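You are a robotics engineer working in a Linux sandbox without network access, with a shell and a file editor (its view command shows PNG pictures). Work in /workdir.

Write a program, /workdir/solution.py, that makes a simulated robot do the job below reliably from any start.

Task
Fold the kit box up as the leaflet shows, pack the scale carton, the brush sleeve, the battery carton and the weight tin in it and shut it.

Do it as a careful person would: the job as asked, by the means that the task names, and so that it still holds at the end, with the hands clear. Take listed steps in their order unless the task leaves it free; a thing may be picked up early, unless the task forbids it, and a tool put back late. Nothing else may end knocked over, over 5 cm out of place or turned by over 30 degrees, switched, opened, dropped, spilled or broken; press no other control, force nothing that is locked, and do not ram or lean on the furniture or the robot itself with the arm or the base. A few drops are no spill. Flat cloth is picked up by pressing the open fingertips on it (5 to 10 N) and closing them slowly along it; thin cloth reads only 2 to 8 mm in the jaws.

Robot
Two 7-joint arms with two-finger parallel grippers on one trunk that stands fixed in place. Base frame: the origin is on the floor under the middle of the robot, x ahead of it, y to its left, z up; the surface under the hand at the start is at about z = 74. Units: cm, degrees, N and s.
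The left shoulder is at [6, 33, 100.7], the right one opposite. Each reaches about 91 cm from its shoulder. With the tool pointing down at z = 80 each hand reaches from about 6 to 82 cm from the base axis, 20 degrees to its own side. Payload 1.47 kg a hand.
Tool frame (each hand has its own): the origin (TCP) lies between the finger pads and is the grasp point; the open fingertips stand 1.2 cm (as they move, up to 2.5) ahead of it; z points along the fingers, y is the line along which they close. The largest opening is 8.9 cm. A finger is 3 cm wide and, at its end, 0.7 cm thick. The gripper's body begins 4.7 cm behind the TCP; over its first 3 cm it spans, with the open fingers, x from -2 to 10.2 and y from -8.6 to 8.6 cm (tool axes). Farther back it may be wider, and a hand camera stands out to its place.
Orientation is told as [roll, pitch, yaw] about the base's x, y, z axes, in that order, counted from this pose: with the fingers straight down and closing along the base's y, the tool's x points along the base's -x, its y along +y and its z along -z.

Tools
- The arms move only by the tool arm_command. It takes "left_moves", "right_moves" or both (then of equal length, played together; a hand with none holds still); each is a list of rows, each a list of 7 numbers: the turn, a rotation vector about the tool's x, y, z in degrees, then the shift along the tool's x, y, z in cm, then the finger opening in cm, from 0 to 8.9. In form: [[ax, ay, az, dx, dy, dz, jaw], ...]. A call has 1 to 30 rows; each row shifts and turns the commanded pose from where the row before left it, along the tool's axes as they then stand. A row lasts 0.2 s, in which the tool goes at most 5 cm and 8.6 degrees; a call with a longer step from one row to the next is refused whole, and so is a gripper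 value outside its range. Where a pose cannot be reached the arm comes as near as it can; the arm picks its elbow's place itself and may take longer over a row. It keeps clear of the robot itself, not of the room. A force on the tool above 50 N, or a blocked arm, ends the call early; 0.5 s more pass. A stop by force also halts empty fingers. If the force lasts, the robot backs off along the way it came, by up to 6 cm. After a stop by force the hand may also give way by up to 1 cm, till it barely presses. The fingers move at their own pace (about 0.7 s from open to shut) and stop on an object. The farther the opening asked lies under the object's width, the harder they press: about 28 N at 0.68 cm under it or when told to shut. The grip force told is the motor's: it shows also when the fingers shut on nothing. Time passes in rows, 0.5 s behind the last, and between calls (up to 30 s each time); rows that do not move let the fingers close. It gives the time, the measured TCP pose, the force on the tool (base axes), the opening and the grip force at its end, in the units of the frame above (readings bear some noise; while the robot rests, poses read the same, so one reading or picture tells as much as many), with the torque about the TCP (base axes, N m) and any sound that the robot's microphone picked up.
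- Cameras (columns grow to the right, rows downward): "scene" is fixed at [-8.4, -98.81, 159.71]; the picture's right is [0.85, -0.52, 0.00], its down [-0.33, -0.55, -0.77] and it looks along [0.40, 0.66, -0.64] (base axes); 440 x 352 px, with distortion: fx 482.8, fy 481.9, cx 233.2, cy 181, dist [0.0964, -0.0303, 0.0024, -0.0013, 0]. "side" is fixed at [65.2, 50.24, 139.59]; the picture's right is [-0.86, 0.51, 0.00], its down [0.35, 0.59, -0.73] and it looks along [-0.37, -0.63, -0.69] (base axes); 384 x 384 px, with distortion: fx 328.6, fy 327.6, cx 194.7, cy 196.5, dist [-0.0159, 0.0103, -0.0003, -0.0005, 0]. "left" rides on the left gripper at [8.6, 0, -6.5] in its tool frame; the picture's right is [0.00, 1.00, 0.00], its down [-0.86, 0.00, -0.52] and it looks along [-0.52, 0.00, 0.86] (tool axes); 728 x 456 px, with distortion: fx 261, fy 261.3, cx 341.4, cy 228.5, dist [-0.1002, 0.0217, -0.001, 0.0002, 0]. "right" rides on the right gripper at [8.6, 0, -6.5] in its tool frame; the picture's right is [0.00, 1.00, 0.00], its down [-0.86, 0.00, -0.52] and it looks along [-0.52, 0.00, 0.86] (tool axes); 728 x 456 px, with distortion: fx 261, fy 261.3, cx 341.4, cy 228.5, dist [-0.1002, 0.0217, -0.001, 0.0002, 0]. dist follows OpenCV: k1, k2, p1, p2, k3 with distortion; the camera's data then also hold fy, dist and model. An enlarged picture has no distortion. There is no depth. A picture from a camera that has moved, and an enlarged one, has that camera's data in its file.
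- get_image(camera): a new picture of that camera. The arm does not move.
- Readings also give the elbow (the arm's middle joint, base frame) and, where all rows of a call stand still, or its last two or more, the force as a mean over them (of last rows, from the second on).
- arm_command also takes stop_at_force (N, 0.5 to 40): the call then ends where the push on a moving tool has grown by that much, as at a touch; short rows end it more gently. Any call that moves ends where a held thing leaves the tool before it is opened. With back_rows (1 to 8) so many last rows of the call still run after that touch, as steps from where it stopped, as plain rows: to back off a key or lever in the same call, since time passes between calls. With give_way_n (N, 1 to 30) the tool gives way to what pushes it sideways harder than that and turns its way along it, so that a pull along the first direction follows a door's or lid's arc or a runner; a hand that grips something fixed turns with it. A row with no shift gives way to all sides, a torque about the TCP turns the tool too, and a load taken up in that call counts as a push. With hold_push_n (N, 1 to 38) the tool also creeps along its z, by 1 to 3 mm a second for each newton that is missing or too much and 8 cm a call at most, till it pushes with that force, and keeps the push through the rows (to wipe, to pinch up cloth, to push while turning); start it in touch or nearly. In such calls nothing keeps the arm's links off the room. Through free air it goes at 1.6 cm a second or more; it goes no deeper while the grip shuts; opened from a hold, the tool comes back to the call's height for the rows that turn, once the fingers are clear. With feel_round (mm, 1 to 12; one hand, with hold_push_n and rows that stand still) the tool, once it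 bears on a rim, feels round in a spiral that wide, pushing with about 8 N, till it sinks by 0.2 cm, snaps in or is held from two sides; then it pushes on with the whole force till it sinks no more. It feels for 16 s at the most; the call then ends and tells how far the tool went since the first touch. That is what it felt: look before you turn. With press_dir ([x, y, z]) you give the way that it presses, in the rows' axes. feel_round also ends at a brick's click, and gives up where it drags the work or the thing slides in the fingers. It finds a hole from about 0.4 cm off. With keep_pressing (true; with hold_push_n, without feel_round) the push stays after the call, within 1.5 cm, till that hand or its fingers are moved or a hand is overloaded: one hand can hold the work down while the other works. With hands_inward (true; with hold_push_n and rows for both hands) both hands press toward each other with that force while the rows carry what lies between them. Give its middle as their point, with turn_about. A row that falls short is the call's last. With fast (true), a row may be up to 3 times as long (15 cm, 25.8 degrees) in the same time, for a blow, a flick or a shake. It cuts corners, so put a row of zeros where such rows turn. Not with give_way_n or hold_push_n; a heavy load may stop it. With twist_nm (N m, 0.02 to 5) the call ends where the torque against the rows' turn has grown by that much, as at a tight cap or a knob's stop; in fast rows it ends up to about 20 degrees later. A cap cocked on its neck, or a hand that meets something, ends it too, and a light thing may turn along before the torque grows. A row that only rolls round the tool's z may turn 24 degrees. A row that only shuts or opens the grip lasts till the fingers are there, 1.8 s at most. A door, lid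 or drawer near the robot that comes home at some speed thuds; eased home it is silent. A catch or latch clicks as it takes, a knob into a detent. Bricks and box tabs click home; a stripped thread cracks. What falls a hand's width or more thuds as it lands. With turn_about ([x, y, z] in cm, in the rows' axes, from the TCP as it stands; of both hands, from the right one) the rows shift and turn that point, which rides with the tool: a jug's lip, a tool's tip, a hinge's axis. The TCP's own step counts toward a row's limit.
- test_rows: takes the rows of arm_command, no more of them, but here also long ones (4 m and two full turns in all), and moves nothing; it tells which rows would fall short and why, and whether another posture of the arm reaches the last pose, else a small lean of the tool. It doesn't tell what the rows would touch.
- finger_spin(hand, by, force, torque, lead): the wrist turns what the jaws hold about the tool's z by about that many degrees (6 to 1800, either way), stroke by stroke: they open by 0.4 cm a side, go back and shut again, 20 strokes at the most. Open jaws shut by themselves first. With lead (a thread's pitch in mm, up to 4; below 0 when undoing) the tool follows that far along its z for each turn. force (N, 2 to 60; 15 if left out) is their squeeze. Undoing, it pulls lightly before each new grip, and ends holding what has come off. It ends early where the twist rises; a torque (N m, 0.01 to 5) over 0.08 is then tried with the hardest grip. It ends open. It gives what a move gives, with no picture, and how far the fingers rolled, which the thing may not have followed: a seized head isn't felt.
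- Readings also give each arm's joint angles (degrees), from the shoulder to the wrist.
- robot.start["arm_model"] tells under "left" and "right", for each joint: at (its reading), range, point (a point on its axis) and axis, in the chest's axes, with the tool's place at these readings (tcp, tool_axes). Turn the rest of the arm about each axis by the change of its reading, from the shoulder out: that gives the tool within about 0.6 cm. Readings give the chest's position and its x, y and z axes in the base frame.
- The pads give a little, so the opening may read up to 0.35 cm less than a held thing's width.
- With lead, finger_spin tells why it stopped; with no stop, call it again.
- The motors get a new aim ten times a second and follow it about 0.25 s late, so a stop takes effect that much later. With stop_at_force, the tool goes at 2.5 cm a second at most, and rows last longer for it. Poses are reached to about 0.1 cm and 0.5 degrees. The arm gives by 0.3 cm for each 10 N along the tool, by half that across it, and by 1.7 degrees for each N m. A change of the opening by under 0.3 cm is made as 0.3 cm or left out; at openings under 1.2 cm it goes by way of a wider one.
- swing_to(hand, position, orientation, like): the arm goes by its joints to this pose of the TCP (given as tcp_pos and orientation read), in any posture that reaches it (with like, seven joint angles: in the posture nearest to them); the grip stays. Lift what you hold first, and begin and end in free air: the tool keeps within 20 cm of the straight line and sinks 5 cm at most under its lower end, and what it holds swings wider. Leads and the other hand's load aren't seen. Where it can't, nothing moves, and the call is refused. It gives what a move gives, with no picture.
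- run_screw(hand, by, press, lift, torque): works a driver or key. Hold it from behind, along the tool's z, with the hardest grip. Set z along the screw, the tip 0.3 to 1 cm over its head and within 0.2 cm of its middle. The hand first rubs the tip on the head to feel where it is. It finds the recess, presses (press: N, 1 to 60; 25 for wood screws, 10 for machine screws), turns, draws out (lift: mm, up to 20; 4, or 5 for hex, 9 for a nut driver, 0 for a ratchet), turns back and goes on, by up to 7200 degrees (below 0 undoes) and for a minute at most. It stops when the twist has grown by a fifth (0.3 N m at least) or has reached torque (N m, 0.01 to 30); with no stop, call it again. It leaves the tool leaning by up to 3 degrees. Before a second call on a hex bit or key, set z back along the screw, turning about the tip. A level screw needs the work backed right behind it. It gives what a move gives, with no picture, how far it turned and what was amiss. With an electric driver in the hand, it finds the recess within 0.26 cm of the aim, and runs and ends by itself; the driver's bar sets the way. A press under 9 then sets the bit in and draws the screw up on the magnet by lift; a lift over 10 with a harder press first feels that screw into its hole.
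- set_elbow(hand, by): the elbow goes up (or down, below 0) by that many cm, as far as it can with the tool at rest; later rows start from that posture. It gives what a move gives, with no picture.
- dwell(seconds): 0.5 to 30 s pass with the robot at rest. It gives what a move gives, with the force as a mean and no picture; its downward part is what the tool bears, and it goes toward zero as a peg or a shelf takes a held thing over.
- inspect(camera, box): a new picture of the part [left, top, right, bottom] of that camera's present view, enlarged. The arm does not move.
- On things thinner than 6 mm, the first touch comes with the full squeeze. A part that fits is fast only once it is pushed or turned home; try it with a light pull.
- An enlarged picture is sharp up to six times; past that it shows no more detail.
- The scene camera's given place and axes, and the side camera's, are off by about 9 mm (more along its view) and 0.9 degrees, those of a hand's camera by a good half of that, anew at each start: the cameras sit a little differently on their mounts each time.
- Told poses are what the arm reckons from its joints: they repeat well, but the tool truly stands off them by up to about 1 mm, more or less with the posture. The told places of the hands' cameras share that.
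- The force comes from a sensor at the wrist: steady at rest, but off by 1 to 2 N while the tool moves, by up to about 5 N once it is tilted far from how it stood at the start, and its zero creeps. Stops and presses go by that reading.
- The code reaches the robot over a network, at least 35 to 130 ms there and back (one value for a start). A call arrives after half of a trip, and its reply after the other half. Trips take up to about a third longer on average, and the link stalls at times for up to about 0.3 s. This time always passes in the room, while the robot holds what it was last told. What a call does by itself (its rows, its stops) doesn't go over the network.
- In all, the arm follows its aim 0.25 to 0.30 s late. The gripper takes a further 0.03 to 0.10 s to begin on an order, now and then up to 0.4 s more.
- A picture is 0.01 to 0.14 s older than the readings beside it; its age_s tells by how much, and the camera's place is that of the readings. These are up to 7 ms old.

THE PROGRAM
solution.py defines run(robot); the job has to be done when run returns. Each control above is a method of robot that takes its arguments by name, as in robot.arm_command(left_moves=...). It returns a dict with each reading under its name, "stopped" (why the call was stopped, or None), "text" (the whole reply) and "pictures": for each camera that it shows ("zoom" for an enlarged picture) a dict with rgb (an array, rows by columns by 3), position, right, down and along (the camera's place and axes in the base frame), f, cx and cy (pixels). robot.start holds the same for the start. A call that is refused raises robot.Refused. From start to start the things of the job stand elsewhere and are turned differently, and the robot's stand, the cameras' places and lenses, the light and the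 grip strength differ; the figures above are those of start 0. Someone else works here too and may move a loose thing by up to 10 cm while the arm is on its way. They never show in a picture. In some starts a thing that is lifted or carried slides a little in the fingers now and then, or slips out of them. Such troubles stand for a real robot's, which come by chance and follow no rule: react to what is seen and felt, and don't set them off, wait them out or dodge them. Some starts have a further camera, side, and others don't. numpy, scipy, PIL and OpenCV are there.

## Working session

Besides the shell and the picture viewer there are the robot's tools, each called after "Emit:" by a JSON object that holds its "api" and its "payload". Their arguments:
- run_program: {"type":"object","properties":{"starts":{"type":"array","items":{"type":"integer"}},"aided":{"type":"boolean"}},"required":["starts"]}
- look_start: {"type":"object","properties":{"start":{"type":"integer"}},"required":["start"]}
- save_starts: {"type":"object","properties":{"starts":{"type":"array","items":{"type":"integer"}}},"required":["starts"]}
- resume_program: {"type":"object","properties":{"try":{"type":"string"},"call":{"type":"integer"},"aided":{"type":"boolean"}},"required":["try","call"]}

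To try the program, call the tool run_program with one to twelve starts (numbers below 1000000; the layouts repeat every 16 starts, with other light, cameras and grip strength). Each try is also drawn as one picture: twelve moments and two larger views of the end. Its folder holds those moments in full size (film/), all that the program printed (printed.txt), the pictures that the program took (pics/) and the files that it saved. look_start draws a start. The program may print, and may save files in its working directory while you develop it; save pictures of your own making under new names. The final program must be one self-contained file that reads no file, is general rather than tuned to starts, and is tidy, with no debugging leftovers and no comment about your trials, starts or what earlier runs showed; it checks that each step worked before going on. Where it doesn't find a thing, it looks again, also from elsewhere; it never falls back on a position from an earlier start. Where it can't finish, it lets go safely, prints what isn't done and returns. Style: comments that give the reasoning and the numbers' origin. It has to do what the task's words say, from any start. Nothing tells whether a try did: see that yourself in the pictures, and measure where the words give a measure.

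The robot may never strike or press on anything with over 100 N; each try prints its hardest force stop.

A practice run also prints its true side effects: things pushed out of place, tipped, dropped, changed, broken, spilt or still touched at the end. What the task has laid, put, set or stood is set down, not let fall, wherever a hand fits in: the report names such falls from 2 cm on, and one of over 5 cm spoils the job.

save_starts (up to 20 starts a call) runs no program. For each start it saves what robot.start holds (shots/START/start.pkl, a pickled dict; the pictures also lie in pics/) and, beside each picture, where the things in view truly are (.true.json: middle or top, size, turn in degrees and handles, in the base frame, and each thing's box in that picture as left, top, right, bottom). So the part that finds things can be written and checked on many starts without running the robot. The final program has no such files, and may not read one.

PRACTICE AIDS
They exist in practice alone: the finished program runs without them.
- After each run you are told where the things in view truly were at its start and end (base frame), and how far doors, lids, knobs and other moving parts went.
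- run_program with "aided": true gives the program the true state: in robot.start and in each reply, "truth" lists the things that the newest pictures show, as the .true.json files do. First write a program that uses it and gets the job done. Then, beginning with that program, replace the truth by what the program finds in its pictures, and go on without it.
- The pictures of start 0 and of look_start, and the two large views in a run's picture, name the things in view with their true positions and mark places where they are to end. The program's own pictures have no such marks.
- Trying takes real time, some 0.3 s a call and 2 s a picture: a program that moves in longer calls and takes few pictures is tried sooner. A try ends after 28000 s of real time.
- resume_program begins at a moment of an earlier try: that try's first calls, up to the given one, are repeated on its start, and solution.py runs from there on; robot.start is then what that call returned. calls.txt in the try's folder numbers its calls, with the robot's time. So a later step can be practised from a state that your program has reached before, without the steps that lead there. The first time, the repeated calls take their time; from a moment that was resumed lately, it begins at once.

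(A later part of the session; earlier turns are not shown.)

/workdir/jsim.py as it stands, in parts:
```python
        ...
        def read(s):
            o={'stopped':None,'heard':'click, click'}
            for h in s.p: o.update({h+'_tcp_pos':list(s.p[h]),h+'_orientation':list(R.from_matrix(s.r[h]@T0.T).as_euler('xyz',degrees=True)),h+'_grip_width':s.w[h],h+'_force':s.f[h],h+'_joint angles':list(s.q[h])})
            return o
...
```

```bash
cd /workdir; ls; wc -l src/*.py
```

```text
__pycache__
clear.py
cols.npy
dev.py
e1.py
e2.py
e3.py
e4.py
e5.py
e6.py
ed.py
exp
final_086.py
final_087.py
final_093.py
goals.pkl
jext.py
jreach.py
jsim.py
jsum.py
kin.py
last.sh
lay.py
ld.py
lg.py
lib.py
mk.sh
mk2.sh
mkres.py
mock.py
mont.py
off.py
pics
rep.py
runs
seq.py
shots
show.py
solution.py
src
src_059
src_060
src_067
src_074
src_079
src_085
src_093
src_foot.py
start0
state.py
t10.py
t11.py
t12.py
t13.py
t14.py
t15.py
t16.py
t17.py
t18.py
t19.py
t2.py
t20.py
t21.py
t22.py
t23.py
t24.py
t25.py
t26.py
t3.py
t30.py
t31.py
t32.py
t33.py
t4.py
t5.py
t6.py
t7.py
t8.py
t9.py
t_flat.py
v
vis.py
  102 src/a_geom.py
  207 src/b_robot.py
   74 src/c_box.py
  261 src/d1_view.py
  172 src/d2_things.py
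  120 src/d3_eyes.py
  555 src/e_steps.py
  216 src/f_pack.py
 1707 total
```

```bash
cd /workdir; cat src/f_pack.py
```

```text
# Each good's place in the box and the way its length runs there. In this order there is room for
# the fingers beside each, and all stay clear of the lid's wings and flap.
PLACES = {'scale carton': (vec(-3.8, -0.3, CARD), V), 'brush sleeve': (vec(1.9, -0.3, CARD), V),
          'battery carton': (vec(5.8, -3.1, CARD), U), 'weight tin': (vec(5.8, 1.9, CARD), U)}
CARRY = 8   # a carried good's foot clears the walls by 2.3, and does not fall far if it slips


def grip_height(name):
    """The TCP's height over a good's foot, with the fingertips 0.8 clear of the ground."""
    return 0.8 + tip_ahead(SIZES[name][1])


def camera_along(yaw):
    """Of the two ways along a good, the one that keeps the left camera off its own shoulder, where
    the last joint ends."""
    return rot(UP, (yaw + 65) % 180 - 65) @ U


class Packer(Folder):
    def choose_grip(self, view, name, place, yaw):
        """The grip whose fingers keep clearest of the walls and the other goods, as
        (shift from the good's middle, the camera's side, opening)."""
        length, width, _ = SIZES[name]
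        obstacles = [self.box.at(rectangle(19.3, 14.6))]    # the walls
        for other in PLACES:
            score, *found = find_thing(view, other, place, 11, self.level)
            if other != name and score >= SEEN:
                obstacles.append(outline(other, *found))
        obstacles = np.vstack(obstacles)

        def merit(grip):
            # The jaws cover 3.2 by their opening and 1.3 a finger. With 0.6 of room round all that,
            # prefer a central grip and wide jaws.
            shift, camera, jaw = grip
            x, y, _ = np.abs((obstacles - place - shift) @ tool(camera)).T
            gap = np.maximum(x - 1.6, y - jaw / 2 - 1.3).min()
            return min(gap, 0.6) - 0.05 * norm(shift) + 0.1 * jaw + 0.05 * camera[1]

        ways = map(camera_along, range(-60, 100, 30) if name == 'weight tin' else [yaw])
        spare = 0 if name == 'weight tin' else length / 2 - 1.5
        return max(((way * spare * part, way, width + room) for way in ways
                    for part in (0, -0.5, 0.5, -1, 1) for room in (2.4, 1.2, 0.6)), key=merit)

    def pick(self, view, name, place, yaw, confirmed):
        """Lift a good; tell how far its middle lies from the TCP, toward the camera."""
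        hand = self.left
        shift, camera, jaw = self.choose_grip(view, name, place, yaw)
        shift = shift + UP * grip_height(name)
        hand.travel(place + shift + UP * 10, tool(camera), jaw)
        if hand.move(place + shift + UP * 2.5, stop_at_force=5):
            raise Failed(f'something is in the way over the {name}')
        # Someone may have moved it meanwhile: look once more from just above. Glare is worse from
        # here, so only a clear match overrules a place that two looks from higher up confirm.
        score, now, turned = find_thing(self.view(hand), name, place, 10, self.level)
        if score >= (2 * SEEN if confirmed else SEEN):
            # The fingers have 1.2 of room on either side; a smaller change is simply followed.
            if norm(now - place) > 1.5 or name != 'weight tin' and abs(sin(turned - yaw)) > sin(15):
                raise Failed(f'the {name} has moved')
            place = now
        elif not confirmed:
            raise Failed(f'the {name} is not to be seen under the hand')
        hand.move(place + shift + UP * 2)
        if hand.move(place + shift, stop_at_force=5):
            hand.come_off(UP * 0.3)     # it may lie on top of something
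        self.take_up(name)
        return -shift @ camera

    def pick_fallen(self, view, name, middle, yaw, pitch, roll):
        """Lift a good that leans on a wall or lies on another good. With the hand square to its
        top, the fingers keep clear of what it rests on."""
        hand = self.left
        shift, camera, jaw = self.choose_grip(view, name, middle, yaw)
        # On a steep good the camera goes over the high end, or it would meet the ground.
        camera = U if pitch > 15 else camera @ rot(UP, yaw)
        for lean in sweep(min(pitch, 40), 0, 5):
            axes = lying(yaw, lean, np.clip(roll, -25, 25)) @ tool(camera)
            if norm(middle - axes[:, 2] * 38 - hand.shoulder) < 72:     # as far as the wrist gets
                break
        position = (middle + lying(yaw, pitch, roll) @ (shift @ rot(UP, yaw))
                    - axes[:, 2] * (grip_height(name) - SIZES[name][2] / 2))
        hand.hover(position - axes[:, 2] * 6 + UP * 4, axes)
        hand.move(position - axes[:, 2] * 6, jaw=jaw)
        if hand.move(position, stop_at_force=5) and norm(hand.pose[0] - position) > 0.8:
            raise Failed(f'something is in the way beside the {name}')
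        self.take_up(name)

    def take_up(self, name):
        """Shut the fingers on a good and lift it over the walls."""
        hand, width = self.left, SIZES[name][1]
        hand.grip(width + 0.3)
        # 0.3 under its width is a gentle grip; lying on its side, a carton is narrower.
        for under in (0.3, 0.7, 1.1):
            hand.grip(width - under)
            if hand.holding:
                break
        else:
            raise Failed(f'the fingers miss the {name}')
        if hand.width > width + CARD / 2:
            self.release(name)
            raise Failed(f'the fingers have caught something beside the {name}')
        hand.move(vec(*hand.aim[0][:2], TABLE + CARRY + grip_height(name)), step=1.5)

    def check_hold(self, view, name, off_middle, wary):
        """A good may slide in the fingers: tell anew how far its middle lies from the TCP."""
        tcp, axes = self.left.pose
        if not self.left.holding:
            raise Failed(f'the {name} slips out of the fingers')
        score, held, _ = find_thing(view, name, tcp, 4.5, lambda _: tcp[2] - grip_height(name))
        if score > 0.35:    # level, it scores 0.4 or more; aslant, 0.1
            return (held - tcp) @ axes[:, 0]
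        if wary:    # its low end would catch the wall and push the box along
            raise Failed(f'the {name} hangs aslant in the fingers')
        return off_middle

    def lower(self, position):
        """Bring the held good down to the ground, which it is to meet with the TCP at this place."""
        hand = self.left
        if hand.move(position + UP * 1.2, stop_at_force=4):
            # One end touches early: a firmer push turns the good level in the fingers.
            hand.move(position - UP * 0.3, step=0.3, stop_at_force=8)
        else:
            hand.move(position - UP, step=0.2, stop_at_force=3)

    def release(self, name):
        self.left.grip(SIZES[name][1] + 0.6)
        self.left.shift(UP * 8, step=2)

    def set_down(self, name, off_middle, wary):
        """Carry a good over its place and lower it until it touches the floor."""
        hand, box = self.left, self.box
        goal, way = PLACES[name]

        def over_goal(height):
            return box.put(goal - way * off_middle + UP * (grip_height(name) + height), tool(way))

        off_middle = self.check_hold(self.view(hand), name, off_middle, wary)
        for _ in range(4):
            hand.travel(*over_goal(CARRY - CARD))
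            view, before = self.view(hand), box.pose
            self.track(view)
            moved = norm(box.pose[:2] - before[:2]) > 1.5
            off_middle = self.check_hold(view, name, off_middle, wary or moved)
            if moved:
                continue
            hand.move(*over_goal(CARRY - CARD))
            self.lower(over_goal(0)[0])
            if hand.pose[0][2] < over_goal(2.6)[0][2]:      # any higher, it is on a wall
                return self.release(name)
            hand.come_off(UP * 3)
        raise Failed(f'the {name} does not go into the box')

    def put_back(self, name, place, yaw):
        """Set the held good down where it lay. On the way it clears the walls even if it dangles."""
        hand = self.left
        position = place + UP * grip_height(name)
        rise = min(norm((position - hand.aim[0])[:2]), SIZES[name][0])
        height = TABLE + CARRY + grip_height(name) + rise
        hand.move(vec(*hand.aim[0][:2], height), step=1.5)
        hand.travel(vec(*position[:2], height), tool(camera_along(yaw)))
        self.lower(position)
        self.release(name)

    def pack(self, name):
        """Fetch a good from wherever it lies, until it is seen at its place in the box."""
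        set_down, place, lay = False, np.zeros(3), None
        for tries in range(12):
            before = place
            view, place, yaw = self.find_good(name)
            lay = lay or (place, yaw)
            inside = (np.abs(self.box.local(outline(name, place, yaw))[:, :2]) < FLOOR - CARD / 2).all()
            if inside and set_down and norm(self.box.local(place) - PLACES[name][0]) < 1.5:
                return
            set_down = False
            try:
                fallen = tries and self.find_fallen(name, place)    # after a mishap it may not lie flat
                if fallen:
                    self.pick_fallen(view, name, *fallen)
                    self.put_back(name, *lay)
                elif inside and tries > 6:
                    return      # it has fallen into the box and cannot be bettered: it is packed all the same
                else:
                    off_middle = self.pick(view, name, place, yaw, norm(place - before) < 0.5)
                    # A good that never looks level in the hand is in glare, and is carried all the same.
                    self.set_down(name, off_middle, wary=tries < 4)
                    set_down = True
            except Failed as error:
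                print('Trying again:', error)
                if self.left.holding:
                    self.put_back(name, *lay)
                self.left.withdraw()
        raise Failed(f'the {name} does not get into the box')

    def stand_clear(self):
        """Let go of everything and take both hands up and away."""
        for hand in (self.left, self.right):
            try:
                hand.withdraw()
                hand.move(vec(38, 28 * hand.side, 102))
            except Failed as error:
                print(f'The {hand.name} hand stays where it is:', error)


def run(robot):
    job = Packer(robot)
    steps = [('lay the blank straight', job.place_blank), ('fold the tray', job.fold_tray),
             ('fold the lid', job.fold_lid),
             *[('pack the ' + name, partial(job.pack, name)) for name in PLACES],
             ('shut the lid', job.shut)]
    try:
        while steps:
            steps[0][1]()
            steps.pop(0)
        print('The box is folded, packed and shut.')
    except Failed as error:
        print(f'Stopped because {error}. Not done:', '; '.join(name for name, _ in steps))
    job.stand_clear()
```

```bash
cd /workdir; cat src/*.py > solution.py; python -c "import ast;ast.parse(open('solution.py').read())"; cat src/a_geom.py src/b_robot.py src/c_box.py
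```

```text
"""Fold the kit box, pack the four goods and shut it.

One hand pins the blank while the other lifts a panel by friction and pushes it well past square,
since card springs back. The hands' cameras find the box before each step and check it afterwards.

Units are cm, degrees and N. Most poses are given in the box's frame: its origin is on the table
under the middle of the box's floor, v points to the front wall (the robot's left once the blank
lies straight) and u to the far side wall (away from the robot).
"""
import re
from functools import partial

import cv2
import numpy as np
from scipy.ndimage import gaussian_filter1d
from scipy.optimize import least_squares, minimize
from scipy.spatial import ConvexHull
from scipy.spatial.transform import Rotation
from scipy.special import expit, softmax

TABLE = 74.0    # the table top's height
CARD = 0.3      # the card's thickness
U, V, UP = np.eye(3)


class Failed(Exception):
    """A step did not work and cannot be put right."""


# ---------------------------------------------------------------------------------- geometry

def vec(*a):
    return np.array(a, float)


def norm(v):
    return np.linalg.norm(v, axis=-1)


def unit(v):
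    return v / np.maximum(norm(v), 1e-9)[..., None]


def sin(a):
    return np.sin(np.radians(a))


def cos(a):
    return np.cos(np.radians(a))


def rot(axis, degrees):
    return Rotation.from_rotvec(unit(axis) * np.radians(degrees)).as_matrix()


def heading(v):
    return np.degrees(np.arctan2(v[1], v[0]))


def rising(e, angle):
    """The level direction e, raised by an angle."""
    return e * cos(angle) + UP * sin(angle)


def sweep(start, end, step):
    """Evenly spaced values from start to end, both included."""
    return np.linspace(start, end, int(np.ceil(abs(end - start) / step)) + 1)


def tool(camera, lean_to=U, lean=0.0):
    """Tool axes: fingers down, camera on the given side, then the wrist leant toward lean_to."""
    return rot(np.cross(UP, lean_to), lean) @ np.stack([camera, np.cross(-UP, camera), -UP], 1)


def tip_ahead(jaw):
    """How far the fingertips stand ahead of the TCP. They swing on links 5.5 long, from 1.2 when
    open to 2.5 when shut."""
    return np.sqrt(5.5 ** 2 - (jaw / 2 - 0.9) ** 2) - 2.99


def tip_points(jaw, fingers=(-1, 1)):
    """Fingertips in tool axes: pads 3.2 x 0.6 with round corners, and a bar behind each."""
    z = tip_ahead(jaw)
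    pads = [(s * (1.2 + 0.4 * sin(a)), f * (jaw / 2 + t), z - 0.4 + 0.4 * cos(a))
            for f in fingers for s in (-1, 1) for t in (0, 0.6) for a in (0, 22, 45, 68, 90)]
    return np.array(pads + [(s * 0.8, f * (jaw / 2 + 1.3), z - 0.8)
                            for f in fingers for s in (-1, 1)])


def foremost(points, direction, softness=0.12):
    """Where a set of points first meets a plane that it moves toward; smooth as it turns."""
    depth = points @ direction
    weight = np.exp((depth - depth.max()) / softness)
    middle = weight @ points / weight.sum()
    return middle + direction * (depth.max() - middle @ direction)


def touching(point, normal, axes):
    """The pose in which the shut fingertips touch a surface at this point."""
    return point - foremost(tip_points(0) @ axes.T, -normal), axes, 0.0


# -------------------------------------------------------------------------------------- arms

class Link:
    """The robot, its latest readings and its two hands."""

    def __init__(self, robot):
        self.robot, self.reading, self.heard = robot, robot.start, ''
        self.left, self.right = Hand(self, 'left', 1), Hand(self, 'right', -1)

    def call(self, control, **arguments):
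        try:
            reply = getattr(self.robot, control)(**arguments)
        except self.robot.Refused as error:
            raise Failed(f'the robot refuses a call: {error}') from error
        if 'left_tcp_pos' in reply:
            self.reading = reply
        self.heard += str(reply.get('heard') or '')
        return reply

    def dwell(self, seconds):
        self.call('dwell', seconds=seconds)

    def play(self, paths, step=4.0, may_stop=False, resumes=2, **options):
        """Take hands through their lists of (position, axes, opening); tell what stopped them.
        Rows stay under the robot's limits of 5 cm and 8.6 degrees, and go out 30 at a time."""
        for hand in (self.left, self.right):
            if hand.pinning and hand not in paths and hand.force[2] < hand.pinning / 2:
                hand.pin(hand.pinning)      # an overload has ended its push
        poses = {hand: [(*hand.aim, hand.jaw)] for hand in paths}
        for goals in zip(*paths.values()):
            legs = [(poses[hand], *poses[hand][-1], *goal) for hand, goal in zip(paths, goals)]
            turns = [Rotation.from_matrix(r0.T @ r1).as_rotvec() for _, _, r0, _, _, r1, _ in legs]
            longest = max(norm(p1 - p0) for _, p0, _, _, p1, _, _ in legs)
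            count = max(1, int(np.ceil(max(longest / step, np.degrees(norm(turns).max()) / 8) - 1e-6)))
            for (out, p0, r0, j0, p1, _, j1), turn in zip(legs, turns):
                out += [(p0 + (p1 - p0) * t, r0 @ Rotation.from_rotvec(turn * t).as_matrix(),
                         j0 if j1 is None else j1) for t in np.arange(1, count + 1) / count]
        done, total = 0, len(next(iter(poses.values()))) - 1
        while done < total:
            end = min(done + 30, total)
            moves = {hand.name + '_moves': [
                [*map(float, Rotation.from_matrix(r0.T @ r1).as_rotvec(degrees=True)),
                 *map(float, r0.T @ (p1 - p0)), float(jaw)]
                for (p0, r0, _), (p1, r1, jaw) in zip(poses[hand][done:end], poses[hand][done + 1:])]
                for hand in paths}
            reply = self.call('arm_command', **moves, **options)
            stopped = reply['stopped']
            short = [key for key in reply if 'out of reach' in key]
            for hand in paths:
                hand.aim, hand.jaw = poses[hand][end][:2], poses[hand][end][2]
                if stopped or short or 'hold_push_n' in options:
                    hand.aim = hand.pose
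            if short:
                raise Failed(short[0])
            if stopped:
                # Card that slips off the empty fingers reads as a lost load, and a jolt may overload
                # the hand that pins the box. Neither says that the way is blocked: go on.
                row = re.search(r'row (\d+)', stopped)
                jolt = not any(hand.name + ' hand' in stopped for hand in paths)
                if resumes and row and (jolt or 'left the tool' in stopped and not may_stop):
                    rest = {hand: poses[hand][done + int(row.group(1)):] for hand in paths}
                    return self.play(rest, step, may_stop, resumes - 1, **options)
                if may_stop or 'stop_at_force' in options:
                    return stopped
                raise Failed(stopped)
            done = end
        return None


class Hand:
    def __init__(self, link, name, side):
        self.link, self.name, self.side = link, name, side
        self.shoulder = vec(6, 33 * side, 100.7)
        self.aim, self.jaw = self.pose, float(np.clip(self.width, 0, 8.9))
        self.mount = np.zeros(6)    # the camera's error: shift and turn in its own axes
        self.cast = np.zeros(3, np.float32)     # its colour cast, as logarithms
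        self.pinning = 0    # the force with which it is to keep the box pinned

    @property
    def pose(self):
        reading = self.link.reading
        turn = Rotation.from_euler('xyz', reading[self.name + '_orientation'], degrees=True)
        return vec(*reading[self.name + '_tcp_pos']), turn.as_matrix() @ tool(-U)

    @property
    def force(self):
        return vec(*self.link.reading[self.name + '_force'])

    @property
    def width(self):
        return self.link.reading[self.name + '_grip_width']

    @property
    def holding(self):
        """The fingers go on to the opening asked unless something is between them."""
        return self.width > self.jaw + 0.12

    @property
    def twisted(self):
        """From move to move the elbow drifts aside. Much beyond 60 degrees of twist the upper arm
        flips over, and so may the wrist; both then work close to a joint's end."""
        joints = self.link.reading[self.name + '_joint angles']
        return abs(joints[2]) > 60 or joints[5] < 0

    def follow(self, path, **options):
        return self.link.play({self: path}, **options)

    def move(self, position, axes=None, jaw=None, **options):
        return self.follow([(position, self.aim[1] if axes is None else axes, jaw)], **options)

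    def shift(self, by, **options):
        return self.move(self.aim[0] + by, **options)

    def grip(self, jaw):
        self.move(self.aim[0], jaw=jaw, may_stop=True)

    def pinch_card(self):
        """Shut the fingers; tell whether they hold one layer of card."""
        self.grip(0.0)
        if CARD / 2 < self.width < 2 * CARD:
            return True
        self.grip(4.0)
        return False

    def pushing(self, force, direction=-UP):
        """The options for a call that keeps up a push along a direction of the base frame."""
        return dict(hold_push_n=force, press_dir=[float(x) for x in self.aim[1].T @ direction])

    def press(self, force, rows, **options):
        """Press down where the hand stands."""
        return self.follow([(*self.aim, None)] * rows, **self.pushing(force), **options)

    def press_true(self, force, sideways=0, **options):
        """A leaning arm yields askew and drags what it presses. Give way to that, at about 20 N
        a cm, until only this sideways push is left."""
        position = self.aim[0] + (self.force * vec(1, 1, 0) + sideways) / 20
        self.follow([(position, self.aim[1], None)] * 4, **self.pushing(force), **options)

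    def pin(self, force):
        """Press down, and keep pressing while the other hand works."""
        self.press(force, 10, keep_pressing=True)
        self.press_true(force, keep_pressing=True)
        self.pinning = force

    def come_off(self, by):
        """Leave a contact. A push leaves the robot's aim off the tool, so take it up anew."""
        self.pinning = 0
        self.shift(by, may_stop=True)
        self.aim = self.pose

    def withdraw(self):
        """Let go, back out of whatever the hand was doing, and up over everything on the table."""
        if self.holding:
            self.grip(min(self.width + 2, 8.9))
        try:
            self.come_off(self.aim[1][:, 2] * -3)
            self.come_off(UP * max(TABLE + 22 - self.aim[0][2], 0))
        except Failed:
            self.home()

    def travel(self, position, axes, jaw=None):
        """A move through free air. The last joint ends where the camera points at the shoulder,
        so the hand rolls the other way round."""
        def split(p, r):
            axis = np.cross(-UP, r[:, 2])
            lean = unit(axis) * np.arctan2(norm(axis), -r[2, 2])
            stop = heading(self.shoulder - p) % 360
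            return lean, stop + (heading(Rotation.from_rotvec(-lean).apply(r[:, 0])) - stop) % 360

        start = self.aim[0]
        (lean0, roll0), (lean1, roll1) = split(*self.aim), split(position, axes)
        turn = abs(roll1 - roll0) + np.degrees(norm(lean1 - lean0))
        path = [(start + (position - start) * t,
                 Rotation.from_rotvec(lean0 + (lean1 - lean0) * t).as_matrix()
                 @ tool(rot(UP, roll0 + (roll1 - roll0) * t) @ U), jaw)
                for t in sweep(0, 1, 1 / max(1, norm(position - start) / 3.5, turn / 7.9))[1:]]
        self.follow(path)
        self.aim = self.pose    # small errors add up from call to call: free air shows them
        self.move(position, axes)

    def hover(self, position, axes):
        """Travel with the empty hand, and arrive in a posture from which to work."""
        try:
            self.travel(position, axes)
            if not self.twisted:
                return
        except Failed:
            pass    # a joint at its end
        self.home()
        self.travel(position, axes)

    def swing(self, position, axes, like):
        orientation = Rotation.from_matrix(axes @ tool(-U).T).as_euler('xyz', degrees=True)
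        self.link.call('swing_to', hand=self.name, position=position.tolist(),
                       orientation=orientation.tolist(), like=like)
        self.aim = self.pose

    def home(self):
        """Take up the plain posture, elbow over the shoulder, from which all later moves start."""
        try:
            self.move(vec(40, self.aim[0][1] + 8 * self.side, 106), jaw=8.9)    # off the other arm
        except Failed:
            pass    # a joint at its end: the swing frees it
        # These joint angles lie far from the joints' ends and let the hand roll equally both ways.
        self.swing(vec(40, 33 * self.side, 104), tool(U), [0, -25, 0, 128, 0, 77, 0])


# ----------------------------------------------------------------------------- the box's model

def mirrored(*half):
    return [*half, *[(-u, v) for u, v in reversed(half)]]


# Each panel of the flat blank, measured from pictures: what it hangs on, and its outline, whose
# last and first corner are the ends of its crease.
PANELS = {
    'floor': (None, mirrored((9.65, -7.65), (9.65, 7.65))),
    'front wall': ('floor', mirrored((9.75, 7.65), (9.75, 12.98))),
    'wall top': ('front wall', mirrored((9.6, 12.98), (9.6, 13.67))),
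    'inner wall': ('wall top', mirrored((9.3, 13.67), (9.05, 18.87))),
    'back wall': ('floor', mirrored((9.75, -7.63), (9.75, -12.93))),
    'lid': ('back wall', mirrored((9.15, -12.93), (9.15, -27.2))),
    'flap': ('lid', mirrored((8.5, -27.2), (7.4, -31.7))),
}
SIDES = {'near': -1, 'far': 1}
for where, s in SIDES.items():
    PANELS[where + ' side'] = 'floor', [(s * 9.65, -7.33), (s * 15, -7.33), (s * 15, 7.33), (s * 9.65, 7.33)]
    PANELS[where + ' wing'] = 'lid', [(s * u, v) for u, v in (
        (9.15, -13.4), (11.3, -14.9), (12.75, -16.5), (13.5, -18.5), (13.5, -24.8), (9.15, -26.5))]
    for end, t in (('front', 1), ('back', -1)):
        PANELS[f'{where} {end} ear'] = where + ' side', [(s * u, t * v) for u, v in (
            (9.9, 7.33), (9.9, 13.25), (13.85, 13.25), (14.85, 11.3), (14.85, 7.33))]


def crease_of(name):
    """A point of a panel's crease, the direction in which the panel leaves it, and its length."""
    outline = np.array([(*corner, CARD / 2) for corner in PANELS[name][1]])
    middle, along = (outline[0] + outline[-1]) / 2, unit(outline[0] - outline[-1])
    out = np.cross(along, UP)
    out *= np.sign(out @ (outline.mean(0) - middle))
    return middle, out, ((outline - middle) @ out).max()


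CREASES = {name: crease_of(name) for name in PANELS if name != 'floor'}
HINGE, OUT, LENGTH = ({name: crease[k] for name, crease in CREASES.items()} for k in range(3))
FLOOR = vec(9.65, 7.65)     # half the floor's size along u and v


class Box:
    """Where the box stands (x, y, yaw) and how far each of its creases is folded."""

    def __init__(self, pose):
        self.pose = vec(*pose)
        self.angles = dict.fromkeys(CREASES, 0.0)

    @property
    def axes(self):
        return rot(UP, self.pose[2])

    def at(self, *point):
        point = point[0] if len(point) == 1 else vec(*point)
        return vec(*self.pose[:2], TABLE) + point @ self.axes.T

    def local(self, point):
        return (point - self.at(0, 0, 0)) @ self.axes

    def put(self, position, axes, jaw=None):
        return self.at(position), self.axes @ axes, jaw

    def path(self, poses):
        return [self.put(*pose) for pose in poses]

    def folded(self, name, changed):
        """The turn and shift that take a panel from the flat blank to where it stands."""
        if name == 'floor':
            return np.eye(3), np.zeros(3)
        turn, shift = self.folded(PANELS[name][0], changed)
        own = rot(np.cross(OUT[name], UP), changed.get(name, self.angles[name]))
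        return turn @ own, shift + turn @ (HINGE[name] - own @ HINGE[name])
```

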